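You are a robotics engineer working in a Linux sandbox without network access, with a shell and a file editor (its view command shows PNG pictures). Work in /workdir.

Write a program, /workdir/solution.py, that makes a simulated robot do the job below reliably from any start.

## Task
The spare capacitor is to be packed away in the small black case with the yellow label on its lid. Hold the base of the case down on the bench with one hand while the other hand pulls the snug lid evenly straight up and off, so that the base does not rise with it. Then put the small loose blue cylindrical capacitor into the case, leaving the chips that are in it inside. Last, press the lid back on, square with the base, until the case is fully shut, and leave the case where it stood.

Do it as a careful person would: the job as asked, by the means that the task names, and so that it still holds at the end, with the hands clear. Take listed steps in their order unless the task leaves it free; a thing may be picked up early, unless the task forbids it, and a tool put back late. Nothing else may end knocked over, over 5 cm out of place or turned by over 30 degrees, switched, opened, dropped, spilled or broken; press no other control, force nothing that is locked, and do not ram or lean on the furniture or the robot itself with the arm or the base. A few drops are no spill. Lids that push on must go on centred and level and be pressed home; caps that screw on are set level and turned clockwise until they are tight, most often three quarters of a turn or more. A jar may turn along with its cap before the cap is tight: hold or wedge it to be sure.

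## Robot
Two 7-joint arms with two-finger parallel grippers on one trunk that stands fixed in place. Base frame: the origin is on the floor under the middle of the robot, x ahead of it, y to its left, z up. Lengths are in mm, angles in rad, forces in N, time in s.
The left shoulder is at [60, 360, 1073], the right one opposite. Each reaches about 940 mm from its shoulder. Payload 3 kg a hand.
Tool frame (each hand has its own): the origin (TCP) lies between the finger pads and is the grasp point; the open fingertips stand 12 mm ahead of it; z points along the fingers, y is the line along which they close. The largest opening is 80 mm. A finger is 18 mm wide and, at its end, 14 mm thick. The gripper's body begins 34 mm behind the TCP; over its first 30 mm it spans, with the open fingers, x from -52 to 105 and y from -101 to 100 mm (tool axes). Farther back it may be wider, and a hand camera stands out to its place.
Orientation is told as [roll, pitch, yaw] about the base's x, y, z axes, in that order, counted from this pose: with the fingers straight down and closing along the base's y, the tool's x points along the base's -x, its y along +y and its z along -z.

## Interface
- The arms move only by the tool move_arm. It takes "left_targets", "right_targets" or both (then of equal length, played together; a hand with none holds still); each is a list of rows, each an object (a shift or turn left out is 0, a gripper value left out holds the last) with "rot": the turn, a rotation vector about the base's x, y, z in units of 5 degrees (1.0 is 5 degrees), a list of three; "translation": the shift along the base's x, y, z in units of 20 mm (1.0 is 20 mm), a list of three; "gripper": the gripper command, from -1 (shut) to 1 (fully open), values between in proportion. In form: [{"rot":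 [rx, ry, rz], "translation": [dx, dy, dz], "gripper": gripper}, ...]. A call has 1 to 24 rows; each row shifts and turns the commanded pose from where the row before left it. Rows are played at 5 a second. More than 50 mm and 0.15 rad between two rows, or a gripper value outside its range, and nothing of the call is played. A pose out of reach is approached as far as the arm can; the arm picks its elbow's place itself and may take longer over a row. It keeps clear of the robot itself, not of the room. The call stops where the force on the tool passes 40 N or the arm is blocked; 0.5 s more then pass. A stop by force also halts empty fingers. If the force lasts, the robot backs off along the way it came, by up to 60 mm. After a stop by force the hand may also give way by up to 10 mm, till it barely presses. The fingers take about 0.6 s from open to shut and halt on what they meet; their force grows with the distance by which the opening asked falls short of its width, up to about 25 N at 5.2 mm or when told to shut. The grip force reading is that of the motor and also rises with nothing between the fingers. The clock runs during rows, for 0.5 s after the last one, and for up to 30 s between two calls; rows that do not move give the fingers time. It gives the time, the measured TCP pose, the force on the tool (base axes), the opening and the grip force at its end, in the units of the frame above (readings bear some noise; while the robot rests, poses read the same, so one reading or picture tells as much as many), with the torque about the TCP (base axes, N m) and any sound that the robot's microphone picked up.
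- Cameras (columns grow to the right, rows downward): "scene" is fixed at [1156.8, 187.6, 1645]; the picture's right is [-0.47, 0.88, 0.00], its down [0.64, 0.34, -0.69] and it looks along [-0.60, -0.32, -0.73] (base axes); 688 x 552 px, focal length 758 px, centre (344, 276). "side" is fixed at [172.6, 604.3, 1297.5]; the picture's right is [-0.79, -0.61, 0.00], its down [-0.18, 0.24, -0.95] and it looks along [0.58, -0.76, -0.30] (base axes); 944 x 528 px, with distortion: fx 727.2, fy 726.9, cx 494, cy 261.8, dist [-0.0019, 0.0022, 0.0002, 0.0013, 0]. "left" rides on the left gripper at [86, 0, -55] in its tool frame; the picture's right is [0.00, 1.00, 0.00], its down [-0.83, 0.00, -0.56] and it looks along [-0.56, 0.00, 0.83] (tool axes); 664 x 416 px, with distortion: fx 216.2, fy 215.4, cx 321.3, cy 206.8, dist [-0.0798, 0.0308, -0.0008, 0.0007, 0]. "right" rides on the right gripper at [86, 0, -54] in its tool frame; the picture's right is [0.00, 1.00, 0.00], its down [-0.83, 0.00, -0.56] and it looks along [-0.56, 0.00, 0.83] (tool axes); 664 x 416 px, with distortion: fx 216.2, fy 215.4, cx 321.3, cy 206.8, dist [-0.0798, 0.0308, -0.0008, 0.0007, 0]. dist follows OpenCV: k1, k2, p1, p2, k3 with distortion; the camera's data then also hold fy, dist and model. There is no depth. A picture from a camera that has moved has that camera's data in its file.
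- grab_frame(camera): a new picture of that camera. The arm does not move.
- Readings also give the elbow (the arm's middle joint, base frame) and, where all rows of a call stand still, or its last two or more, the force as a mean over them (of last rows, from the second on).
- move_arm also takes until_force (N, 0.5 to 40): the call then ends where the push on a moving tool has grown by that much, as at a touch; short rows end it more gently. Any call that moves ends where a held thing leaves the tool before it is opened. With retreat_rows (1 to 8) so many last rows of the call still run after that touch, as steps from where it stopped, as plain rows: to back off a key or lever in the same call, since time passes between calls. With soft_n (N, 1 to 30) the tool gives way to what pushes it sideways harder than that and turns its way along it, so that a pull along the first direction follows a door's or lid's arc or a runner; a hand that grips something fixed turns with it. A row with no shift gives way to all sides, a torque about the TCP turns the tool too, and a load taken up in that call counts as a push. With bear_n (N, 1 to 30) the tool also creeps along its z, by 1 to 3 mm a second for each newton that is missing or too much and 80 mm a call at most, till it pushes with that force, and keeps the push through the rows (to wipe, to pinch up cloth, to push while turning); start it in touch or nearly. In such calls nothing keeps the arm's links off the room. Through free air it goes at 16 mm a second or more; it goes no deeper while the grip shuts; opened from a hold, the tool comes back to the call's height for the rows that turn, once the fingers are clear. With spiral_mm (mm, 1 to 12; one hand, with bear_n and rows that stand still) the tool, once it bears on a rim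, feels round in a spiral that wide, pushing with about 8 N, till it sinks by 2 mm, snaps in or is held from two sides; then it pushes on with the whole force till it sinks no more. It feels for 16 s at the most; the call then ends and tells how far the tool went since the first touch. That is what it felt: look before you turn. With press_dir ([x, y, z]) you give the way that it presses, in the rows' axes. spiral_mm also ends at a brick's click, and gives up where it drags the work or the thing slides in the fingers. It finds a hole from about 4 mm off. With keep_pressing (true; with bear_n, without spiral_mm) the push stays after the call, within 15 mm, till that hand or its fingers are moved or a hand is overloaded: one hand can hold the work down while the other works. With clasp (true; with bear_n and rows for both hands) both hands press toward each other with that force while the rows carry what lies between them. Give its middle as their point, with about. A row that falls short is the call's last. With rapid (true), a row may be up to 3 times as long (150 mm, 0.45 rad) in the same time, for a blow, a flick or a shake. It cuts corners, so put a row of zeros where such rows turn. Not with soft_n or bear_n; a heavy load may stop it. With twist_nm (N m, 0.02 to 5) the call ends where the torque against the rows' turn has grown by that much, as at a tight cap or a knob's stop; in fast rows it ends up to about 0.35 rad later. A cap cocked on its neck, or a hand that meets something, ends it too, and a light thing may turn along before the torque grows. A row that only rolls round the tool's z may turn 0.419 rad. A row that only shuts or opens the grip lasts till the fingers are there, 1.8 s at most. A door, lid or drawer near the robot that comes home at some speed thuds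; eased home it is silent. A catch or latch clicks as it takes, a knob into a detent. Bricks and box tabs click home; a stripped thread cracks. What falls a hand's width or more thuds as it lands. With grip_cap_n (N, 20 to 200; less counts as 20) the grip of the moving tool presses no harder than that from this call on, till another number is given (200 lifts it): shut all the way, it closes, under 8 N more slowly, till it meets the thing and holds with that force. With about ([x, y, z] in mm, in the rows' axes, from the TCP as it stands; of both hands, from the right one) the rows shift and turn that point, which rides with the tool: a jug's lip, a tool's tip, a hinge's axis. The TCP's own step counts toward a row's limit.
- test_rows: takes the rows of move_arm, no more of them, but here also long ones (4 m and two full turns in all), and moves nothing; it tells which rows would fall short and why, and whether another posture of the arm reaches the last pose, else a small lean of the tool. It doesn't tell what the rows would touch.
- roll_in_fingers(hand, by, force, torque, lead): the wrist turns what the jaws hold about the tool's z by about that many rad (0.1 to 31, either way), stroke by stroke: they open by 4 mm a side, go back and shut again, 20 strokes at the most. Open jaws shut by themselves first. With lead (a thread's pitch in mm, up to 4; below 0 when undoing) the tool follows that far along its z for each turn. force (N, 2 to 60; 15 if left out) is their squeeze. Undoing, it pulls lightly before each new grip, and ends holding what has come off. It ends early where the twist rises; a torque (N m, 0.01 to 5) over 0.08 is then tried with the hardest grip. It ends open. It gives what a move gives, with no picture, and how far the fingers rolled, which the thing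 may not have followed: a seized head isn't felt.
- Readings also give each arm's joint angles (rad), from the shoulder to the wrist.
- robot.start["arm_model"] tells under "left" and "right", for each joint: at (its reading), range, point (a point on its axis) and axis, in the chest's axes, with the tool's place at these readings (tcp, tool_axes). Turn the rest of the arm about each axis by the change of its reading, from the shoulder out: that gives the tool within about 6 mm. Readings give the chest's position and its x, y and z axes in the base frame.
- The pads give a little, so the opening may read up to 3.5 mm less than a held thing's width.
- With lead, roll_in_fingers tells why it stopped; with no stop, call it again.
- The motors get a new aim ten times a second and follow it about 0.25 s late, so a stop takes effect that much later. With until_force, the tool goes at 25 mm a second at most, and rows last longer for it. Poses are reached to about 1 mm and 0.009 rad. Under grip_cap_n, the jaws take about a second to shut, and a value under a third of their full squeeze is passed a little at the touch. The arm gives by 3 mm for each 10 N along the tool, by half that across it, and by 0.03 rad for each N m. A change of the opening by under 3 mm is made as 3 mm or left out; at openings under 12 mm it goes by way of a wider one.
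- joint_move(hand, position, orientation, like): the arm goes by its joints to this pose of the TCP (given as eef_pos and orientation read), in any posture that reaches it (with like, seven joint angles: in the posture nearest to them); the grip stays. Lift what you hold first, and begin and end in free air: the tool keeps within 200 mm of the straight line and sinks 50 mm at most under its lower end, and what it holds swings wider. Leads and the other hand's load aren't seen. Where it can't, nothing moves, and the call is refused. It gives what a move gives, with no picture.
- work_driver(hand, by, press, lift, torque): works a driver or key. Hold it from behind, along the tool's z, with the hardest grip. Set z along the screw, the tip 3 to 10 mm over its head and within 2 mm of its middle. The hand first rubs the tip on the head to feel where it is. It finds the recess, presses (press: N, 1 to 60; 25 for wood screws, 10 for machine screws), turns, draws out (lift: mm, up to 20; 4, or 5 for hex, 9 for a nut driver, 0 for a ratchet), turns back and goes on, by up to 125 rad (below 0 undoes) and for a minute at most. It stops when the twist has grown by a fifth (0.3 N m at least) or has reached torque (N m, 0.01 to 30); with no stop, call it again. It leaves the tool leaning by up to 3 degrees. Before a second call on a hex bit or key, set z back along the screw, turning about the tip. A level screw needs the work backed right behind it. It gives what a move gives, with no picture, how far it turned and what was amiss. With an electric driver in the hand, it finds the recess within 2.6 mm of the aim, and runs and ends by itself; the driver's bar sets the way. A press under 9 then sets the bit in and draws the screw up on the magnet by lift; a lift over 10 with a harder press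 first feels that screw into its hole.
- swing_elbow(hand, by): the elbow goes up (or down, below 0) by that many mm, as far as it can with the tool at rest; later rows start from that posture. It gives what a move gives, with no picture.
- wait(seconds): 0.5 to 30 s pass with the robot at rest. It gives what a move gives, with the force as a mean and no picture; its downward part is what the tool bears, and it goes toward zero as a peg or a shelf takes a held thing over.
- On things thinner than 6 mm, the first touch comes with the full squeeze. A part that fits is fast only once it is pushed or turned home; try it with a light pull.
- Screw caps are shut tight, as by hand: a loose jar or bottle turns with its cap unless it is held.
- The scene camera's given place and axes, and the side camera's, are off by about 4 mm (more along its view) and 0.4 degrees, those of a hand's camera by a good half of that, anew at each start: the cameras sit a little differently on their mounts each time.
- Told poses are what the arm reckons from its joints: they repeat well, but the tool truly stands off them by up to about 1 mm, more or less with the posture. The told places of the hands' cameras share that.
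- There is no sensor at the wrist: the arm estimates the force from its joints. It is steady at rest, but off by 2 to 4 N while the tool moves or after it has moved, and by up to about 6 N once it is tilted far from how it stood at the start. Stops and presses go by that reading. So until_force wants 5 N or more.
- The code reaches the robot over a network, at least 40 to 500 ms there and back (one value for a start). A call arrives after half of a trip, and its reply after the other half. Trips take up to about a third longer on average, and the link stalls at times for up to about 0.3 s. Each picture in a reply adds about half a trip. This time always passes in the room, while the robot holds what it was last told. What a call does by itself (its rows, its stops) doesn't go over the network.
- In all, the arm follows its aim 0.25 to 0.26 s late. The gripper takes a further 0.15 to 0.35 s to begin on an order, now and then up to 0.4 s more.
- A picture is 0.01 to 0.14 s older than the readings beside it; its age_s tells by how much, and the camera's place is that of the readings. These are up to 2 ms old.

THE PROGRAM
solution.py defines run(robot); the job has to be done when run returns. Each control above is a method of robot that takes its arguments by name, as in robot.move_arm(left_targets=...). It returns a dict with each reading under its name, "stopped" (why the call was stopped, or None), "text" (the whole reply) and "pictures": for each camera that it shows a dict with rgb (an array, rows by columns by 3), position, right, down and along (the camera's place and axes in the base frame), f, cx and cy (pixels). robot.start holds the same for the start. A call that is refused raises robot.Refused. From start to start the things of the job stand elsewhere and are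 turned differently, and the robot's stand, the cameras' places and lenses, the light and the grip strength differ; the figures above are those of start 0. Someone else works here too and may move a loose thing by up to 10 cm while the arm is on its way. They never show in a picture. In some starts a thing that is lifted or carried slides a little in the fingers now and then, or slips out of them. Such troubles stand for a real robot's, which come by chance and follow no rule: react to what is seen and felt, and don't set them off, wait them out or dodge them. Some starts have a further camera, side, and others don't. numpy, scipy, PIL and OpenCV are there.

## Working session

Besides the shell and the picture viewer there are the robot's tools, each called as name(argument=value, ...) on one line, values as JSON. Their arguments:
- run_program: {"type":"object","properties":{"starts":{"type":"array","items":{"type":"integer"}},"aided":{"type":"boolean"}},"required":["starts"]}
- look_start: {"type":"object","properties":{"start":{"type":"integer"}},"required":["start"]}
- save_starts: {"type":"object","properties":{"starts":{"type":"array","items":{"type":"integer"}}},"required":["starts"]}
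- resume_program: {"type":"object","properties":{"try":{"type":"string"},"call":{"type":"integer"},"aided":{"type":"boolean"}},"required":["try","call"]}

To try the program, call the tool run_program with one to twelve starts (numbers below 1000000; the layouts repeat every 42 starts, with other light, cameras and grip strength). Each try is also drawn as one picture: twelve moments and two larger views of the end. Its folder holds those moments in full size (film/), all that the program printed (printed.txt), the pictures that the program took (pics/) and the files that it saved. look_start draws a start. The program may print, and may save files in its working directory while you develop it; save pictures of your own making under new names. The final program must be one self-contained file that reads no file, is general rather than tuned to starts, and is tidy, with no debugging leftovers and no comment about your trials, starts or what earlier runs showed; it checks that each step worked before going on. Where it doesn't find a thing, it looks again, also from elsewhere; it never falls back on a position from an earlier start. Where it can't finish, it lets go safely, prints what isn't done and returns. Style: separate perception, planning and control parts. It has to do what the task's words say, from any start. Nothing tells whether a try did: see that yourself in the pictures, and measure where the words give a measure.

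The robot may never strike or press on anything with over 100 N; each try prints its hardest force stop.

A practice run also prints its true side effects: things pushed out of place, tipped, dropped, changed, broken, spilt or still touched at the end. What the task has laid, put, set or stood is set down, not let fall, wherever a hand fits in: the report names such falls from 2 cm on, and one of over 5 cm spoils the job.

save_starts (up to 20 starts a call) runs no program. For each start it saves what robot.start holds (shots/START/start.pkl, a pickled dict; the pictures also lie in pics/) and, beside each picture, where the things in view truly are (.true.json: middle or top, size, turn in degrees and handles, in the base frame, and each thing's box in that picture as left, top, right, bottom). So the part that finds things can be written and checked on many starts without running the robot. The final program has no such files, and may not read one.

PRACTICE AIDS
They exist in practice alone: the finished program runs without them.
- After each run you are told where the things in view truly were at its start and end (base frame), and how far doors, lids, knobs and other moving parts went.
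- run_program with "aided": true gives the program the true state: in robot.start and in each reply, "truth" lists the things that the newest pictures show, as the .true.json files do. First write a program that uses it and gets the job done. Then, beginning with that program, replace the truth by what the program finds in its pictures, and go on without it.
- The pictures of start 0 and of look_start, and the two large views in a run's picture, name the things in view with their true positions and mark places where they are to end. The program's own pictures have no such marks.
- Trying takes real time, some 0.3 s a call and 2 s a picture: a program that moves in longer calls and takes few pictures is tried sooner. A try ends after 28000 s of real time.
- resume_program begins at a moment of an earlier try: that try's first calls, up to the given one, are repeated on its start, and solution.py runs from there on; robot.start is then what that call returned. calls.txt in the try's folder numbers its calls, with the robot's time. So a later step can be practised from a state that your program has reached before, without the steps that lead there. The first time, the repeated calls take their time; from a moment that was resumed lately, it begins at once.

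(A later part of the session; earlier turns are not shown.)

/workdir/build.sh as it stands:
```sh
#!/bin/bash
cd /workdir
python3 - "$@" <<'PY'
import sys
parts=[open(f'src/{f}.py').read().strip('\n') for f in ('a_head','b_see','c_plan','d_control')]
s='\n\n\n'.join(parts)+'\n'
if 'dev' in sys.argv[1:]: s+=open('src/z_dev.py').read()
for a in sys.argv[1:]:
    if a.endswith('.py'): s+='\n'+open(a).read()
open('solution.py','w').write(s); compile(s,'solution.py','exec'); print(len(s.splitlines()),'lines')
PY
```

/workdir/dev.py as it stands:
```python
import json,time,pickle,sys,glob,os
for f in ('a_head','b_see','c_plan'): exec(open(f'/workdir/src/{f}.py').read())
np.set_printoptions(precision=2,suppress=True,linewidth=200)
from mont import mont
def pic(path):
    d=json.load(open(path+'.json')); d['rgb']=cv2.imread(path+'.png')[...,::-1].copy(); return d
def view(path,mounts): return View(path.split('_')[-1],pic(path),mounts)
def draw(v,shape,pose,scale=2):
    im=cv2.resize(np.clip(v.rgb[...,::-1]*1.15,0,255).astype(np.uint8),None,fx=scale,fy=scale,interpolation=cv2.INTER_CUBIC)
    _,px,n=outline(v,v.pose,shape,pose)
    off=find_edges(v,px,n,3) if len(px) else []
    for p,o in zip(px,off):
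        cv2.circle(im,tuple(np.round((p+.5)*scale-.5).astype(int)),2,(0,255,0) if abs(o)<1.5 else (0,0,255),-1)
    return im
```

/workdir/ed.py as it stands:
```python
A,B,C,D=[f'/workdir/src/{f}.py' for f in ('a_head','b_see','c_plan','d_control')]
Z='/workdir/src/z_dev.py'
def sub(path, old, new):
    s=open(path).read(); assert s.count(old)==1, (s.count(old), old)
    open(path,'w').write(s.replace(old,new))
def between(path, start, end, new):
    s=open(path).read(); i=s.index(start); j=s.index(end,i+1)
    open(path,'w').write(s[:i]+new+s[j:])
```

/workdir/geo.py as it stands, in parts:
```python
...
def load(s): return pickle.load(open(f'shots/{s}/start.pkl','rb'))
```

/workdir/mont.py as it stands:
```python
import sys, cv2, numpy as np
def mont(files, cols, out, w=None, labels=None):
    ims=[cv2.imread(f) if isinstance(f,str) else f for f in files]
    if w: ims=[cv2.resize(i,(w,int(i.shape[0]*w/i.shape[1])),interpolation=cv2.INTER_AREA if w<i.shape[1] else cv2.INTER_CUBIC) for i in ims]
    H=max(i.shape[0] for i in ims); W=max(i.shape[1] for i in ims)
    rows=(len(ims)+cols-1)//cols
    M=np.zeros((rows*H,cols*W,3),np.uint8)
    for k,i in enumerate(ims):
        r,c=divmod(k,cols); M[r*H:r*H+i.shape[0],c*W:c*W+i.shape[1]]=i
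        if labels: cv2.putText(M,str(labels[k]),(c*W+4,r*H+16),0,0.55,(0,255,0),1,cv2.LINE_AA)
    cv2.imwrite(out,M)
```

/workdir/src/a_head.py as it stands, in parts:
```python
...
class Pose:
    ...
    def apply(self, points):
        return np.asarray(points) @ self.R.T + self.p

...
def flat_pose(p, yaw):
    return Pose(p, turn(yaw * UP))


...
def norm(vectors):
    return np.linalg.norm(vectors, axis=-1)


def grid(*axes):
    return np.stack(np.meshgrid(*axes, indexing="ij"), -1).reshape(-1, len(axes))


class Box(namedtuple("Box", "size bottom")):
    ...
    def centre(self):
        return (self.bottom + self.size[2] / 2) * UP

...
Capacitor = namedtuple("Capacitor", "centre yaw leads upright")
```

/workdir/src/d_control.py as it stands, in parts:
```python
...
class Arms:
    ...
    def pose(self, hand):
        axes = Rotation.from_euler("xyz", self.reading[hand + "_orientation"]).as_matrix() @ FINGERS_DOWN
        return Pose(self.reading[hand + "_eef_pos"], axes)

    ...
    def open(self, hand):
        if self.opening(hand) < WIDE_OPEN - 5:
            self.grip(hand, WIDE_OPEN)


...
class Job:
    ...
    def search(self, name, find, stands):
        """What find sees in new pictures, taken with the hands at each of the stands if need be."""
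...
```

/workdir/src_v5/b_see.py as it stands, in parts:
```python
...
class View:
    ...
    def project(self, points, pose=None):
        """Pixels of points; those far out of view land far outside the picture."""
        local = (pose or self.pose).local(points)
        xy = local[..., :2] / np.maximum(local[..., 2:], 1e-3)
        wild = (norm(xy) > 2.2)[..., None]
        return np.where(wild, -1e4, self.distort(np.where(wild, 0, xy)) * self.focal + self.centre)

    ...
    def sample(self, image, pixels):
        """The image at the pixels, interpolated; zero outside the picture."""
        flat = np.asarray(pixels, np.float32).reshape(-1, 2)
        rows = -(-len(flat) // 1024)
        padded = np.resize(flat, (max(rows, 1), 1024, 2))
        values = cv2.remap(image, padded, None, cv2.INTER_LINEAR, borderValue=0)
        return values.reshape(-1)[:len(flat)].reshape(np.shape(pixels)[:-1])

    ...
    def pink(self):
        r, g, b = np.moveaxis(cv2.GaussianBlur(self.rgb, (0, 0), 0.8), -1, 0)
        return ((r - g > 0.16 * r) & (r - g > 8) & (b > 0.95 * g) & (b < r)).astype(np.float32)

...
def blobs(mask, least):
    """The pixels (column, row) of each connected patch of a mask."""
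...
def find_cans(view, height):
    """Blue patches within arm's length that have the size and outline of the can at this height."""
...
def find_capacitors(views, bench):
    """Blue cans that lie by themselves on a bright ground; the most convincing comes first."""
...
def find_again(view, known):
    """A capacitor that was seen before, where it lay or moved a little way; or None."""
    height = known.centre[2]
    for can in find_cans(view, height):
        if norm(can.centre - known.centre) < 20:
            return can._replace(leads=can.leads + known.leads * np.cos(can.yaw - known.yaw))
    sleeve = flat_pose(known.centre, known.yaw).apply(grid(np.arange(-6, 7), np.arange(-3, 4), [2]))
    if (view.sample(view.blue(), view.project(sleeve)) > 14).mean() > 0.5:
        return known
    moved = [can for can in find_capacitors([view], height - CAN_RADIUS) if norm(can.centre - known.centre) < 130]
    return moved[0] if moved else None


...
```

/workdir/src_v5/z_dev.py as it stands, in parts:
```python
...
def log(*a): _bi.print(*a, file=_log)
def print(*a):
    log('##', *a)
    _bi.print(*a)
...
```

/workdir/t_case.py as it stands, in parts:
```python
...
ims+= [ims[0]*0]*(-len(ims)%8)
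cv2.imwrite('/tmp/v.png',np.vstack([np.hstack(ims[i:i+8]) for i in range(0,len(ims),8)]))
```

run_program(starts=[40,41,126,127,128,129,130,131,132,133,134,135])

```text
start 40: the program ran to its end; ended at 129 s after 110 calls; force stops 0; side effects: none; picture: runs/026_start40/film.png
truly, at the start (base frame, mm): black chip case middle [728.0, 49.0, 870.0], turned 0.0 degrees; spare capacitor middle [745.0, -254.0, 855.0], turned 29.0 degrees; chip case lid middle [729.0, 49.0, 896.0], turned 0.0 degrees; pliers middle [913.0, 292.0, 858.0], turned -70.0 degrees; old relay middle [944.0, -303.0, 861.0], turned 15.0 degrees
truly, at the end (base frame, mm): black chip case middle [727.0, 49.0, 870.0], turned 0.0 degrees; chip case lid middle [727.0, 49.0, 896.0], turned 0.0 degrees; new relay middle [936.0, -203.0, 863.0], turned -96.0 degrees; new relay middle [956.0, -205.0, 863.0], turned -96.0 degrees; iron cord middle [976.0, 96.0, 856.0]; control board middle [965.0, -181.0, 869.0], turned -96.0 degrees; pliers middle [913.0, 292.0, 858.0], turned -70.0 degrees; lacquer brush middle [998.0, -22.0, 854.0], turned 2.0 degrees; flux brush middle [998.0, -2.0, 854.0], turned 2.0 degrees; cover flap middle [1022.0, -191.0, 880.0], turned to -0.0 degrees (shut 0.0, open 110.0); old relay middle [944.0, -303.0, 861.0], turned 15.0 degrees; small solder reel middle [1045.0, -65.0, 866.0], turned -90.0 degrees; old relay middle [966.0, -301.0, 861.0], turned -135.0 degrees; preheater power key middle [920.0, 400.0, 876.0], slid to -0.0 (shut 0.0, open 2.0); silicone work mat middle [1018.0, -262.0, 857.0], turned -90.0 degrees; tip tinner tin middle [1080.0, -132.0, 871.0], turned -70.0 degrees
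truly, parts that move: cover flap turns from 0 (shut) to 110 (open) degrees: -0 at the start, -0 to -0 on the way, -0 at the end; preheater dial turns from 0 (shut) to 240 (open) degrees: 0 at the start, 0 to 0 on the way, 0 at the end; preheater power key slides from 0 (shut) to 2 (open) mm: -0 at the start, -0 to -0 on the way, -0 at the end
Trying again: the capacitor is no longer where it was.
The capacitor is in the case, and the case is shut where it stood.

start 41: the program ran to its end; ended at 199 s after 130 calls; force stops 0; side effects: none; picture: runs/026_start41/film.png
truly, at the start (base frame, mm): black chip case middle [779.0, 99.0, 870.0], turned 0.0 degrees; spare capacitor middle [704.0, -126.0, 855.0], turned 0.0 degrees; chip case lid middle [779.0, 99.0, 896.0], turned 0.0 degrees
truly, at the end (base frame, mm): black chip case middle [778.0, 99.0, 870.0], turned 0.0 degrees; chip case lid middle [778.0, 99.0, 896.0], turned 0.0 degrees; new relay middle [986.0, -153.0, 863.0], turned -96.0 degrees; new relay middle [1006.0, -155.0, 863.0], turned -96.0 degrees; iron cord middle [1026.0, 146.0, 856.0]; control board middle [1015.0, -131.0, 869.0], turned -96.0 degrees; pliers middle [963.0, 341.0, 858.0], turned -70.0 degrees; lacquer brush middle [1048.0, 28.0, 854.0], turned 2.0 degrees; flux brush middle [1048.0, 48.0, 854.0], turned 2.0 degrees; cover flap middle [1072.0, -142.0, 880.0], turned to -0.0 degrees (shut 0.0, open 110.0); old relay middle [994.0, -254.0, 861.0], turned 15.0 degrees; small solder reel middle [1095.0, -15.0, 866.0], turned -90.0 degrees; old relay middle [1016.0, -252.0, 861.0], turned -135.0 degrees; preheater power key middle [971.0, 450.0, 876.0], slid to -0.0 (shut 0.0, open 2.0); silicone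 work mat middle [1068.0, -212.0, 857.0], turned -90.0 degrees; tip tinner tin middle [1130.0, -82.0, 871.0], turned -70.0 degrees
truly, parts that move: cover flap turns from 0 (shut) to 110 (open) degrees: -0 at the start, -0 to -0 on the way, -0 at the end; preheater dial turns from 0 (shut) to 240 (open) degrees: 0 at the start, 0 to 0 on the way, 0 at the end; preheater power key slides from 0 (shut) to 2 (open) mm: -0 at the start, -0 to -0 on the way, -0 at the end
Trying again: a move was cut short: stopped in row 9 (left hand): the held thing left the tool; the commanded pose is now the measured one.
The capacitor is in the case, and the case is shut where it stood.

start 126: the program ran to its end; ended at 131 s after 100 calls; force stops 0; side effects: none; picture: runs/026_start126/film.png
truly, at the start (base frame, mm): black chip case middle [729.0, 49.0, 870.0], turned 0.0 degrees; spare capacitor middle [868.0, -161.0, 855.0], turned 110.0 degrees; chip case lid middle [729.0, 49.0, 896.0], turned 0.0 degrees
truly, at the end (base frame, mm): black chip case middle [728.0, 48.0, 870.0], turned 0.0 degrees; chip case lid middle [728.0, 48.0, 896.0], turned 0.0 degrees; new relay middle [936.0, -203.0, 863.0], turned -96.0 degrees; new relay middle [956.0, -205.0, 863.0], turned -96.0 degrees; iron cord middle [976.0, 96.0, 856.0]; control board middle [965.0, -181.0, 869.0], turned -96.0 degrees; pliers middle [913.0, 291.0, 858.0], turned -70.0 degrees; lacquer brush middle [998.0, -22.0, 854.0], turned 2.0 degrees; flux brush middle [998.0, -2.0, 854.0], turned 2.0 degrees; cover flap middle [1022.0, -192.0, 880.0], turned to -0.0 degrees (shut 0.0, open 110.0); old relay middle [944.0, -304.0, 861.0], turned 15.0 degrees; small solder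 reel middle [1045.0, -65.0, 866.0], turned -90.0 degrees; silicone work mat middle [1018.0, -262.0, 857.0], turned -90.0 degrees; tip tinner tin middle [1080.0, -132.0, 871.0], turned -70.0 degrees; soldering iron middle [1101.0, 185.0, 891.0], turned -90.0 degrees; module cover middle [1067.0, -198.0, 880.0], turned -97.0 degrees
truly, parts that move: cover flap turns from 0 (shut) to 110 (open) degrees: -0 at the start, -0 to -0 on the way, -0 at the end; preheater dial turns from 0 (shut) to 240 (open) degrees: 0 at the start, 0 to 0 on the way, 0 at the end; preheater power key slides from 0 (shut) to 2 (open) mm: -0 at the start, -0 to -0 on the way, -0 at the end
The capacitor is in the case, and the case is shut where it stood.

start 127: the program ran to its end; ended at 155 s after 100 calls; force stops 0; side effects: none; picture: runs/026_start127/film.png
truly, at the start (base frame, mm): black chip case middle [779.0, 99.0, 870.0], turned 0.0 degrees; spare capacitor middle [722.0, -186.0, 855.0], turned 61.0 degrees; chip case lid middle [779.0, 99.0, 896.0], turned 0.0 degrees
truly, at the end (base frame, mm): black chip case middle [779.0, 99.0, 870.0], turned 0.0 degrees; chip case lid middle [779.0, 99.0, 896.0], turned 0.0 degrees; new relay middle [986.0, -153.0, 863.0], turned -96.0 degrees; new relay middle [1006.0, -155.0, 863.0], turned -96.0 degrees; iron cord middle [1026.0, 146.0, 856.0]; control board middle [1015.0, -131.0, 869.0], turned -96.0 degrees; pliers middle [963.0, 341.0, 858.0], turned -70.0 degrees; lacquer brush middle [1048.0, 28.0, 854.0], turned 2.0 degrees; flux brush middle [1048.0, 48.0, 854.0], turned 2.0 degrees; cover flap middle [1072.0, -142.0, 880.0], turned to -0.0 degrees (shut 0.0, open 110.0); old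 relay middle [994.0, -254.0, 861.0], turned 15.0 degrees; small solder reel middle [1095.0, -15.0, 866.0], turned -90.0 degrees; old relay middle [1016.0, -252.0, 861.0], turned -135.0 degrees; preheater power key middle [971.0, 450.0, 876.0], slid to -0.0 (shut 0.0, open 2.0); silicone work mat middle [1068.0, -212.0, 857.0], turned -90.0 degrees; tip tinner tin middle [1130.0, -82.0, 871.0], turned -70.0 degrees
truly, parts that move: cover flap turns from 0 (shut) to 110 (open) degrees: -0 at the start, -0 to -0 on the way, -0 at the end; preheater dial turns from 0 (shut) to 240 (open) degrees: 0 at the start, 0 to 0 on the way, 0 at the end; preheater power key slides from 0 (shut) to 2 (open) mm: -0 at the start, -0 to -0 on the way, -0 at the end
The capacitor is in the case, and the case is shut where it stood.

start 128: the program ran to its end; ended at 158 s after 99 calls; force stops 0; side effects: none; picture: runs/026_start128/film.png
truly, at the start (base frame, mm): black chip case middle [728.0, 99.0, 870.0], turned 0.0 degrees; spare capacitor middle [717.0, -4.0, 855.0], turned -170.0 degrees; chip case lid middle [729.0, 99.0, 896.0], turned 0.0 degrees; pliers middle [913.0, 342.0, 858.0], turned -70.0 degrees; preheater dial middle [911.0, 494.0, 874.0], turned to 0.0 degrees (shut 0.0, open 240.0); iron cord middle [976.0, 146.0, 856.0]
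truly, at the end (base frame, mm): black chip case middle [728.0, 100.0, 870.0], turned 0.0 degrees; chip case lid middle [728.0, 100.0, 896.0], turned 0.0 degrees; new relay middle [936.0, -153.0, 863.0], turned -96.0 degrees; new relay middle [956.0, -155.0, 863.0], turned -96.0 degrees; iron cord middle [976.0, 146.0, 856.0]; control board middle [965.0, -131.0, 869.0], turned -96.0 degrees; pliers middle [913.0, 342.0, 858.0], turned -70.0 degrees; lacquer brush middle [998.0, 28.0, 854.0], turned 2.0 degrees; flux brush middle [998.0, 48.0, 854.0], turned 2.0 degrees; cover flap middle [1022.0, -141.0, 880.0], turned to -0.0 degrees (shut 0.0, open 110.0); small solder reel middle [1045.0, -15.0, 866.0], turned -90.0 degrees; silicone work mat middle [1018.0, -212.0, 857.0], turned -90.0 degrees; preheater power key middle [920.0, 450.0, 876.0], slid to -0.0 (shut 0.0, open 2.0); tip tinner tin middle [1080.0, -82.0, 871.0], turned -70.0 degrees; soldering iron middle [1101.0, 235.0, 891.0], turned -90.0 degrees; module cover middle [1067.0, -148.0, 880.0], turned -97.0 degrees
truly, parts that move: preheater dial turns from 0 (shut) to 240 (open) degrees: 0 at the start, 0 to 0 on the way, 0 at the end; cover flap turns from 0 (shut) to 110 (open) degrees: -0 at the start, -0 to -0 on the way, -0 at the end; preheater power key slides from 0 (shut) to 2 (open) mm: -0 at the start, -0 to -0 on the way, -0 at the end
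The capacitor is in the case, and the case is shut where it stood.

start 129: the program ran to its end; ended at 389 s after 334 calls; force stops 0; side effects: none; picture: runs/026_start129/film.png
truly, at the start (base frame, mm): black chip case middle [829.0, 99.0, 870.0], turned 0.0 degrees; spare capacitor middle [845.0, -21.0, 855.0], turned 67.0 degrees; chip case lid middle [829.0, 99.0, 896.0], turned 0.0 degrees
truly, at the end (base frame, mm): black chip case middle [829.0, 99.0, 870.0], turned 0.0 degrees; chip case lid middle [829.0, 99.0, 896.0], turned 0.0 degrees; new relay middle [1036.0, -153.0, 863.0], turned -96.0 degrees; iron cord middle [1076.0, 146.0, 856.0]; new relay middle [1056.0, -155.0, 863.0], turned -96.0 degrees; control board middle [1065.0, -131.0, 869.0], turned -96.0 degrees; pliers middle [1013.0, 341.0, 858.0], turned -70.0 degrees; lacquer brush middle [1098.0, 28.0, 854.0], turned 2.0 degrees; flux brush middle [1098.0, 48.0, 854.0], turned 2.0 degrees; old relay middle [1044.0, -254.0, 861.0], turned 15.0 degrees; cover flap middle [1122.0, -142.0, 880.0], turned to -0.0 degrees (shut 0.0, open 110.0); small solder reel middle [1145.0, -15.0, 866.0], turned -90.0 degrees; old relay middle [1066.0, -252.0, 861.0], turned -135.0 degrees; preheater power key middle [1021.0, 450.0, 876.0], slid to -0.0 (shut 0.0, open 2.0); silicone work mat middle [1118.0, -212.0, 857.0], turned -90.0 degrees; soldering iron middle [1201.0, 235.0, 891.0], turned -90.0 degrees
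truly, parts that move: cover flap turns from 0 (shut) to 110 (open) degrees: -0 at the start, -0 to -0 on the way, -0 at the end; preheater power key slides from 0 (shut) to 2 (open) mm: -0 at the start, -0 to -0 on the way, -0 at the end; preheater dial turns from 0 (shut) to 240 (open) degrees: 0 at the start, 0 to 0 on the way, 0 at the end
Trying again: the capacitor is no longer where it was.
Trying again: the capacitor is not to be seen.
Trying again: the capacitor is no longer where it was.
Trying again: the capacitor is not to be seen.
Trying again: the capacitor is no longer where it was.
Trying again: the capacitor is not to be seen.
Trying again: the capacitor is no longer where it was.
Trying again: the capacitor is not to be seen.
The capacitor is in the case, and the case is shut where it stood.

start 130: the program ran to its end; ended at 164 s after 116 calls; force stops 0; side effects: none; picture: runs/026_start130/film.png
truly, at the start (base frame, mm): black chip case middle [828.0, 99.0, 870.0], turned 0.0 degrees; spare capacitor middle [806.0, -220.0, 855.0], turned 13.0 degrees; chip case lid middle [829.0, 99.0, 896.0], turned 0.0 degrees
truly, at the end (base frame, mm): black chip case middle [829.0, 99.0, 870.0], turned 0.0 degrees; chip case lid middle [829.0, 99.0, 896.0], turned 0.0 degrees; new relay middle [1036.0, -153.0, 863.0], turned -96.0 degrees; iron cord middle [1076.0, 146.0, 856.0]; pliers middle [1013.0, 342.0, 858.0], turned -70.0 degrees; new relay middle [1056.0, -155.0, 863.0], turned -96.0 degrees; control board middle [1065.0, -131.0, 869.0], turned -96.0 degrees; lacquer brush middle [1098.0, 28.0, 854.0], turned 2.0 degrees; flux brush middle [1098.0, 48.0, 854.0], turned 2.0 degrees; cover flap middle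 [1122.0, -141.0, 880.0], turned to -0.0 degrees (shut 0.0, open 110.0); small solder reel middle [1145.0, -15.0, 866.0], turned -90.0 degrees; preheater power key middle [1020.0, 450.0, 876.0], slid to -0.0 (shut 0.0, open 2.0); soldering iron middle [1201.0, 235.0, 891.0], turned -90.0 degrees; silicone work mat middle [1118.0, -212.0, 857.0], turned -90.0 degrees; tip tinner tin middle [1180.0, -82.0, 871.0], turned -70.0 degrees; preheater dial middle [1011.0, 494.0, 874.0], turned to 0.0 degrees (shut 0.0, open 240.0)
truly, parts that move: cover flap turns from 0 (shut) to 110 (open) degrees: -0 at the start, -0 to -0 on the way, -0 at the end; preheater dial turns from 0 (shut) to 240 (open) degrees: 0 at the start, 0 to 0 on the way, 0 at the end; preheater power key slides from 0 (shut) to 2 (open) mm: -0 at the start, -0 to -0 on the way, -0 at the end
Trying again: the capacitor is no longer where it was.
The capacitor is in the case, and the case is shut where it stood.

start 131: the program ran to its end; ended at 158 s after 108 calls; force stops 0; side effects: none; picture: runs/026_start131/film.png
truly, at the start (base frame, mm): black chip case middle [828.0, 149.0, 870.0], turned 0.0 degrees; spare capacitor middle [845.0, -192.0, 855.0], turned 103.0 degrees; chip case lid middle [829.0, 149.0, 896.0], turned 0.0 degrees
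truly, at the end (base frame, mm): black chip case middle [829.0, 148.0, 870.0], turned 0.0 degrees; chip case lid middle [829.0, 148.0, 896.0], turned 0.0 degrees; new relay middle [1036.0, -103.0, 863.0], turned -96.0 degrees; iron cord middle [1076.0, 196.0, 856.0]; pliers middle [1013.0, 392.0, 858.0], turned -70.0 degrees; new relay middle [1056.0, -105.0, 863.0], turned -96.0 degrees; control board middle [1065.0, -81.0, 869.0], turned -96.0 degrees; flux brush middle [1098.0, 98.0, 854.0], turned 2.0 degrees; lacquer brush middle [1098.0, 78.0, 854.0], turned 2.0 degrees; old relay middle [1044.0, -203.0, 861.0], turned 15.0 degrees; cover flap middle [1122.0, -91.0, 880.0], turned to -0.0 degrees (shut 0.0, open 110.0); old relay middle [1066.0, -201.0, 861.0], turned -135.0 degrees; small solder reel middle [1145.0, 35.0, 866.0], turned -90.0 degrees; soldering iron middle [1201.0, 285.0, 891.0], turned -90.0 degrees; silicone work mat middle [1118.0, -162.0, 857.0], turned -90.0 degrees; tip tinner tin middle [1180.0, -32.0, 871.0], turned -70.0 degrees
truly, parts that move: cover flap turns from 0 (shut) to 110 (open) degrees: -0 at the start, -0 to -0 on the way, -0 at the end; preheater dial turns from 0 (shut) to 240 (open) degrees: 0 at the start, 0 to 0 on the way, 0 at the end; preheater power key slides from 0 (shut) to 2 (open) mm: -0 at the start, -0 to -0 on the way, -0 at the end; key ring turns from -70 (shut) to 70 (open) degrees: -0 at the start, -0 to -0 on the way, -0 at the end
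Trying again: the capacitor is no longer where it was.
The capacitor is in the case, and the case is shut where it stood.

start 132: the program ran to its end; ended at 119 s after 99 calls; force stops 0; side effects: none; picture: runs/026_start132/film.png
truly, at the start (base frame, mm): black chip case middle [729.0, 49.0, 870.0], turned 0.0 degrees; spare capacitor middle [788.0, 15.0, 855.0], turned 54.0 degrees; chip case lid middle [729.0, 49.0, 896.0], turned 0.0 degrees; new relay middle [936.0, -203.0, 863.0], turned -96.0 degrees; new relay middle [956.0, -205.0, 863.0], turned -96.0 degrees; old relay middle [944.0, -304.0, 861.0], turned 15.0 degrees; control board middle [965.0, -181.0, 869.0], turned -96.0 degrees; old relay middle [966.0, -302.0, 861.0], turned -135.0 degrees; cover flap middle [1022.0, -192.0, 880.0], turned to -0.0 degrees (shut 0.0, open 110.0); lacquer brush middle [998.0, -22.0, 854.0], turned 2.0 degrees; silicone work mat middle [1018.0, -262.0, 857.0], turned -90.0 degrees
truly, at the end (base frame, mm): black chip case middle [728.0, 48.0, 870.0], turned 0.0 degrees; chip case lid middle [728.0, 48.0, 896.0], turned 0.0 degrees; new relay middle [936.0, -203.0, 863.0], turned -96.0 degrees; new relay middle [956.0, -205.0, 863.0], turned -96.0 degrees; iron cord middle [976.0, 96.0, 856.0]; control board middle [965.0, -181.0, 869.0], turned -96.0 degrees; pliers middle [913.0, 291.0, 858.0], turned -70.0 degrees; lacquer brush middle [998.0, -22.0, 854.0], turned 2.0 degrees; flux brush middle [998.0, -2.0, 854.0], turned 2.0 degrees; cover flap middle [1022.0, -192.0, 880.0], turned to -0.0 degrees (shut 0.0, open 110.0); small solder reel middle [1045.0, -65.0, 866.0], turned -90.0 degrees; preheater power key middle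 [921.0, 400.0, 876.0], slid to -0.0 (shut 0.0, open 2.0); silicone work mat middle [1018.0, -262.0, 857.0], turned -90.0 degrees; tip tinner tin middle [1080.0, -132.0, 871.0], turned -70.0 degrees; soldering iron middle [1101.0, 185.0, 891.0], turned -90.0 degrees; module cover middle [1067.0, -198.0, 880.0], turned -97.0 degrees
truly, parts that move: cover flap turns from 0 (shut) to 110 (open) degrees: -0 at the start, -0 to -0 on the way, -0 at the end; preheater dial turns from 0 (shut) to 240 (open) degrees: 0 at the start, 0 to 0 on the way, 0 at the end; preheater power key slides from 0 (shut) to 2 (open) mm: -0 at the start, -0 to -0 on the way, -0 at the end
The capacitor is in the case, and the case is shut where it stood.

start 133: the program ran to its end; ended at 116 s after 100 calls; force stops 0; side effects: none; picture: runs/026_start133/film.png
truly, at the start (base frame, mm): black chip case middle [778.0, 99.0, 870.0], turned 0.0 degrees; spare capacitor middle [842.0, -187.0, 855.0], turned 14.0 degrees; chip case lid middle [779.0, 99.0, 896.0], turned 0.0 degrees
truly, at the end (base frame, mm): black chip case middle [778.0, 98.0, 870.0], turned 0.0 degrees; chip case lid middle [778.0, 98.0, 896.0], turned -1.0 degrees; new relay middle [986.0, -153.0, 863.0], turned -96.0 degrees; new relay middle [1006.0, -155.0, 863.0], turned -96.0 degrees; iron cord middle [1026.0, 146.0, 856.0]; control board middle [1015.0, -131.0, 869.0], turned -96.0 degrees; pliers middle [963.0, 342.0, 858.0], turned -70.0 degrees; lacquer brush middle [1048.0, 28.0, 854.0], turned 2.0 degrees; flux brush middle [1048.0, 48.0, 854.0], turned 2.0 degrees; cover flap middle [1072.0, -141.0, 880.0], turned to -0.0 degrees (shut 0.0, open 110.0); old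 relay middle [994.0, -253.0, 861.0], turned 15.0 degrees; small solder reel middle [1095.0, -15.0, 866.0], turned -90.0 degrees; old relay middle [1016.0, -251.0, 861.0], turned -135.0 degrees; preheater power key middle [970.0, 450.0, 876.0], slid to -0.0 (shut 0.0, open 2.0); silicone work mat middle [1068.0, -212.0, 857.0], turned -90.0 degrees; tip tinner tin middle [1130.0, -82.0, 871.0], turned -70.0 degrees
truly, parts that move: cover flap turns from 0 (shut) to 110 (open) degrees: -0 at the start, -0 to -0 on the way, -0 at the end; preheater power key slides from 0 (shut) to 2 (open) mm: -0 at the start, -0 to -0 on the way, -0 at the end; preheater dial turns from 0 (shut) to 240 (open) degrees: 0 at the start, 0 to 0 on the way, 0 at the end
The capacitor is in the case, and the case is shut where it stood.

start 134: the program ran to its end; ended at 171 s after 151 calls; force stops 0; side effects: none; picture: runs/026_start134/film.png
truly, at the start (base frame, mm): black chip case middle [829.0, 99.0, 870.0], turned 0.0 degrees; spare capacitor middle [786.0, -96.0, 855.0], turned -100.0 degrees; chip case lid middle [829.0, 99.0, 896.0], turned 0.0 degrees
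truly, at the end (base frame, mm): black chip case middle [828.0, 99.0, 870.0], turned 0.0 degrees; chip case lid middle [828.0, 99.0, 896.0], turned 0.0 degrees; new relay middle [1036.0, -153.0, 863.0], turned -96.0 degrees; iron cord middle [1076.0, 146.0, 856.0]; new relay middle [1056.0, -155.0, 863.0], turned -96.0 degrees; pliers middle [1013.0, 341.0, 858.0], turned -70.0 degrees; control board middle [1065.0, -131.0, 869.0], turned -96.0 degrees; lacquer brush middle [1098.0, 28.0, 854.0], turned 2.0 degrees; flux brush middle [1098.0, 48.0, 854.0], turned 2.0 degrees; old relay middle [1044.0, -254.0, 861.0], turned 15.0 degrees; cover flap middle [1122.0, -142.0, 880.0], turned to -0.0 degrees (shut 0.0, open 110.0); small solder reel middle [1145.0, -15.0, 866.0], turned -90.0 degrees; preheater power key middle [1021.0, 450.0, 876.0], slid to -0.0 (shut 0.0, open 2.0); silicone work mat middle [1118.0, -212.0, 857.0], turned -90.0 degrees; soldering iron middle [1201.0, 235.0, 891.0], turned -90.0 degrees; tip tinner tin middle [1180.0, -82.0, 871.0], turned -70.0 degrees
truly, parts that move: cover flap turns from 0 (shut) to 110 (open) degrees: -0 at the start, -0 to -0 on the way, -0 at the end; preheater dial turns from 0 (shut) to 240 (open) degrees: 0 at the start, 0 to 0 on the way, 0 at the end; preheater power key slides from 0 (shut) to 2 (open) mm: -0 at the start, -0 to -0 on the way, -0 at the end
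Trying again: the capacitor is no longer where it was.
The capacitor is in the case, and the case is shut where it stood.

start 135: the program ran to its end; ended at 139 s after 127 calls; force stops 0; side effects: none; picture: runs/026_start135/film.png
truly, at the start (base frame, mm): black chip case middle [778.0, 49.0, 870.0], turned 0.0 degrees; spare capacitor middle [764.0, -240.0, 855.0], turned -32.0 degrees; chip case lid middle [779.0, 49.0, 896.0], turned 0.0 degrees
truly, at the end (base frame, mm): black chip case middle [780.0, 48.0, 870.0], turned 0.0 degrees; chip case lid middle [780.0, 48.0, 896.0], turned 0.0 degrees; new relay middle [986.0, -203.0, 863.0], turned -96.0 degrees; new relay middle [1006.0, -205.0, 863.0], turned -96.0 degrees; control board middle [1015.0, -181.0, 869.0], turned -96.0 degrees; iron cord middle [1026.0, 96.0, 856.0]; lacquer brush middle [1048.0, -22.0, 854.0], turned 2.0 degrees; pliers middle [963.0, 292.0, 858.0], turned -70.0 degrees; flux brush middle [1048.0, -2.0, 854.0], turned 2.0 degrees; cover flap middle [1072.0, -191.0, 880.0], turned to -0.0 degrees (shut 0.0, open 110.0); old relay middle [994.0, -303.0, 861.0], turned 15.0 degrees; small solder reel middle [1095.0, -65.0, 866.0], turned -90.0 degrees; old relay middle [1016.0, -301.0, 861.0], turned -135.0 degrees; silicone work mat middle [1068.0, -262.0, 857.0], turned -90.0 degrees; tip tinner tin middle [1130.0, -132.0, 871.0], turned -70.0 degrees; preheater power key middle [970.0, 400.0, 876.0], slid to -0.0 (shut 0.0, open 2.0)
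truly, parts that move: cover flap turns from 0 (shut) to 110 (open) degrees: -0 at the start, -0 to -0 on the way, -0 at the end; preheater power key slides from 0 (shut) to 2 (open) mm: -0 at the start, -0 to -0 on the way, -0 at the end; preheater dial turns from 0 (shut) to 240 (open) degrees: 0 at the start, 0 to 0 on the way, 0 at the end
Trying again: a move was cut short: stopped in row 5 (left hand): the held thing left the tool; the commanded pose is now the measured one.
The capacitor is in the case, and the case is shut where it stood.
```

```bash
cd /workdir; cat > inside.py <<'E'
from dev import *
ims=[]
for run in sorted(glob.glob('runs/%s_*'%sys.argv[1])):
    best=None
    for p in sorted(glob.glob(run+'/pics/*_right.png'))[::-1][:6]:
        v=view(p[:-4],{}); m=v.pink()>0.5
        bl=sorted(blobs(m,600),key=len)
        if bl and v.told.p[2]<1030 and abs(v.told.R[0,0])>0.7:
            q=np.concatenate(bl).mean(0).astype(int); best=v.rgb[max(q[1]-70,0):max(q[1]-70,0)+140,q[0]-60:q[0]+60]; break
    im=cv2.resize(np.clip(best[...,::-1]*1.3,0,255).astype(np.uint8),(240,280),interpolation=cv2.INTER_CUBIC) if best is not None else np.zeros((280,240,3),np.uint8)
    cv2.putText(im,run[14:],(2,16),0,0.6,(0,0,255),2); ims.append(im)
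ims+= [ims[0]*0]*(-len(ims)%6)
cv2.imwrite('/tmp/v.png',np.vstack([np.hstack(ims[i:i+6]) for i in range(0,len(ims),6)]))
E
python3 inside.py 026; cat > t129.py <<'E'
from dev import *
ps=sorted(glob.glob('runs/026_start129/pics/*.png'))
ims=[]
for p in ps:
    n=int(os.path.basename(p)[:3])
    if n>135 or not p.endswith('right.png'): continue
    v=view(p[:-4],{})
    print(n, v.told.p.round(0), 'cans',[(c.centre[:2].round(0),round(np.degrees(c.yaw))) for c in find_cans(v,855.3)],'alone',len(find_capacitors([v],850.3)))
E
python3 t129.py
```

```text
0 [ 529. -227. 1233.] cans [(array([849., -15.]), 235)] alone 0
2 [ 529. -227. 1233.] cans [(array([849., -15.]), 244)] alone 0
8 [ 801.  -35. 1074.] cans [(array([848., -17.]), 246)] alone 1
21 [ 813.    0. 1009.] cans [(array([848., -17.]), 246)] alone 1
46 [816.  16. 996.] cans [(array([848., -16.]), 68)] alone 1
50 [816.  16. 996.] cans [(array([848., -16.]), 66)] alone 1
58 [ 794. -102.  966.] cans [(array([850., -11.]), 249)] alone 1
61 [ 800. -101.  917.] cans [(array([849., -12.]), 245)] alone 1
63 [797. -97. 889.] cans [] alone 0
69 [816.  17. 996.] cans [] alone 0
73 [816.  17. 996.] cans [] alone 0
79 [ 641.  -59. 1053.] cans [(array([850., -15.]), 246)] alone 1
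84 [ 639. -291. 1053.] cans [(array([849., -16.]), 245)] alone 1
89 [ 621.   70. 1053.] cans [(array([850., -15.]), 81)] alone 1
96 [ 840. -110. 1053.] cans [(array([844., -16.]), 69)] alone 1
105 [817.  17. 995.] cans [] alone 0
109 [817.  17. 995.] cans [] alone 0
115 [ 641.  -61. 1053.] cans [(array([850., -15.]), 256)] alone 1
121 [ 800. -106.  967.] cans [(array([849., -12.]), 247)] alone 1
125 [ 798. -102.  920.] cans [(array([850., -12.]), 244)] alone 1
128 [793. -98. 892.] cans [] alone 0
134 [816.  17. 995.] cans [] alone 0
```

View /tmp/v.png

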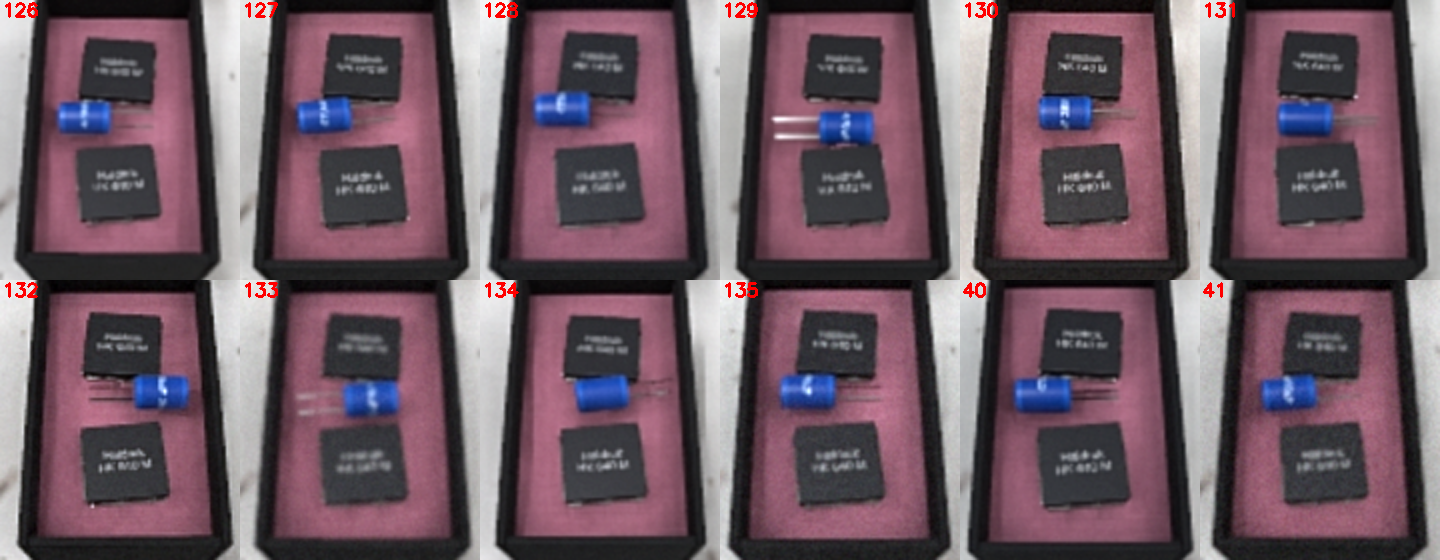

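```bash
cd /workdir; python3 - <<'E'
from PIL import Image
W=Image.new('RGB',(1440,400))
for i,n in enumerate(('058','061','063')):
    W.paste(Image.open(f'/workdir/runs/026_start129/pics/{n}_right.png').convert('RGB').crop((231,150,411,300)).resize((480,400),Image.LANCZOS),(i*480,0))
W.save('/tmp/v.png')
E
cat runs/026_start129/pics/063_right.json; echo; grep -c KEPT runs/02[0-5]*/log.txt | grep -v ":0"
```

```text
{"position": [797.3, -96.9, 889.2], "right": [-0.8471, 0.5314, -0.0017], "down": [0.272, 0.4363, 0.8577], "along": [0.4565, 0.7261, -0.5141], "f": 216.2, "cx": 321.3, "cy": 206.8, "fy": 215.4, "dist": [-0.0798, 0.0308, -0.0008, 0.0007, 0], "model": "radial", "age_s": 0.041}
```

View /tmp/v.png

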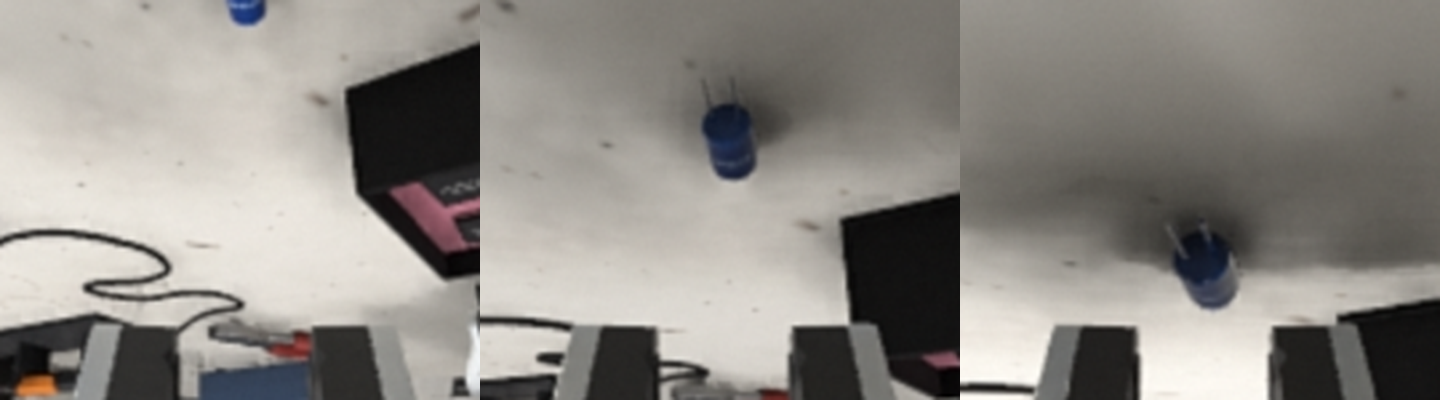

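```bash
cd /workdir; cat > t129.py <<'E'
from dev import *
for n in ('061','063','125','128'):
    v=view(f'runs/026_start129/pics/{n}_right',{})
    known=Capacitor(np.array([849,-12,855.3]),np.radians(245),0,False)
    blue=v.blue(); sleeve = flat_pose(known.centre, known.yaw).apply(grid(np.arange(-6, 7), np.arange(-3, 4), [2]))
    b=v.sample(blue,v.project(sleeve)); print(n,'sleeve blue',np.percentile(b,[10,50,90]),'light',np.percentile(v.sample(v.light,v.project(sleeve)),[10,50,90]), 'elev', np.degrees(np.arcsin((v.told.p-known.centre)[2]/norm(v.told.p-known.centre))).round())
    q=v.project(known.centre).astype(int); w=blue[q[1]-20:q[1]+20,q[0]-20:q[0]+20]; print('   count>11',(w>11).sum(),'peak',np.percentile(w[w>11],85))
E
python3 t129.py; python3 - <<'E'
import glob,json,numpy as np
for p in sorted(glob.glob('/workdir/runs/026_start129/pics/*_right.json')):
    d=json.load(open(p))
    if d['position'][2]<900: print(p[-14:-11],d['position'],end='; ')
E
```

```text
061 sleeve blue [15.95 19.63 24.63] light [62.23 74.08 86.54] elev 31.0
   count>11 385 peak 21.433535
063 sleeve blue [ 7.57 13.73 16.99] light [53.09 82.68 88.81] elev 19.0
   count>11 246 peak 15.82483
125 sleeve blue [16.   23.34 29.39] light [66.27 82.94 99.77] elev 32.0
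   count>11 387 peak 26.053432
128 sleeve blue [10.87 13.5  16.63] light [45.24 76.23 82.7 ] elev 20.0
   count>11 289 peak 16.137531
063 [797.3, -96.9, 889.2]; 128 [793.4, -97.9, 892.5]; 187 [793.9, -98.1, 891.2]; 249 [793.1, -97.9, 891.8]; 308 [795.3, -99.1, 891.5]; 
```

```bash
cd /workdir; cat > /tmp/e.py <<'E'
import sys; sys.path.insert(0,'/workdir')
from ed import *
sub(B,'''    """A capacitor that was seen before, where it lay or moved a little way; or None."""
''','''    """A capacitor that was seen before, where it lay or moved a little way; or None.

    A grazing view shows too little of the blue sleeve to tell that it is gone.
    """
''')
sub(B,"view.project(sleeve)) > 14).mean() > 0.5:","view.project(sleeve)) > 9).mean() > 0.5:")
sub(B,'''    return moved[0] if moved else None
''','''    grazing = view.pose.p[2] - height < 0.45 * norm(view.pose.p - known.centre)
    return moved[0] if moved else known if grazing else None
''')
E
python3 /tmp/e.py; cat > t_miss.py <<'E'
# how close are the other sightings to the thresholds? every hand picture that has the bench can well in view
from dev import *
import re
num=lambda s:[float(x) for x in re.findall(r'-?\d+\.?\d*',s)]
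rows=[]
for run in sorted(glob.glob('runs/*')):
    if run[5:8]<'016' or not os.path.exists(run+'/log.txt'): continue
    grabs=[int(l.split()[0]) for l in open(run+'/calls.txt') if 'grab_frame' in l]
    pics=sorted(p[:-4] for p in glob.glob(run+'/pics/*.png') if not os.path.basename(p).startswith('000'))
    if len(grabs)!=len(pics): continue
    at=dict(zip(grabs,pics))
    for l in open(run+'/log.txt'):
        m=re.match(r'  #(\d+) ',l)
        if m: n=int(m[1])
        m=re.search(r"find_again \(array\(\[(.*?)\]\), (-?\d+)",l)
        if m and n+1 in at:
            v=view(at[n+1],{}); c=np.array([*num(m[1]),855.3]); ray=v.told.p-c
            q=v.project(c).astype(int); w=v.blue()[max(q[1]-20,0):q[1]+20,max(q[0]-20,0):q[0]+20]
            rows.append((np.degrees(np.arcsin(ray[2]/norm(ray))), np.percentile(w[w>11],85) if (w>11).any() else 0))
rows=np.array(rows)
for lo,hi in ((0,27),(27,35),(35,45),(45,60),(60,91)):
    r=rows[(rows[:,0]>=lo)&(rows[:,0]<hi),1]; print(lo,hi,len(r),np.percentile(r,[0,10,50]).round(0) if len(r) else '')
E
python3 t_miss.py; for r in 40 130 131 134; do echo -n "$r: "; python3 - <<E
import glob,json,numpy as np
print([np.round(json.load(open(p))['position']).astype(int).tolist() for p in sorted(glob.glob('runs/026_start$r/pics/*_right.json'))][5:14])
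E
done
```

```text
0 27 7 [21. 21. 26.]
27 35 6 [20. 20. 22.]
35 45 11 [29. 30. 35.]
45 60 108 [21. 24. 32.]
60 91 151 [25. 30. 36.]
40: [[728, -23, 996], [678, -291, 1014], [682, -290, 966], [733, -267, 1014], [733, -270, 966], [732, -266, 939], [799, 50, 964], [725, -24, 995], [725, -24, 995]]
130: [[812, 26, 995], [872, -206, 1033], [870, -202, 985], [753, -232, 1033], [754, -232, 984], [756, -231, 957], [833, 99, 1006], [811, 27, 995], [811, 27, 995]]
131: [[800, 59, 996], [860, -236, 1041], [862, -236, 993], [959, -149, 1052], [957, -147, 1004], [956, -148, 976], [807, 133, 1012], [799, 59, 996], [799, 59, 996]]
134: [[816, 18, 996], [784, -38, 1027], [786, -37, 978], [814, 17, 996], [814, 17, 996], [639, -61, 1053], [734, -92, 1029], [735, -91, 980], [732, -92, 953]]
```

```bash
cd /workdir; ./build.sh; md5sum solution.py; rm -rf src_v5; cp -r src src_v5
```

```text
1633 lines
78f73e7be0b20511b9dad5ad18ac3c1c  solution.py
```

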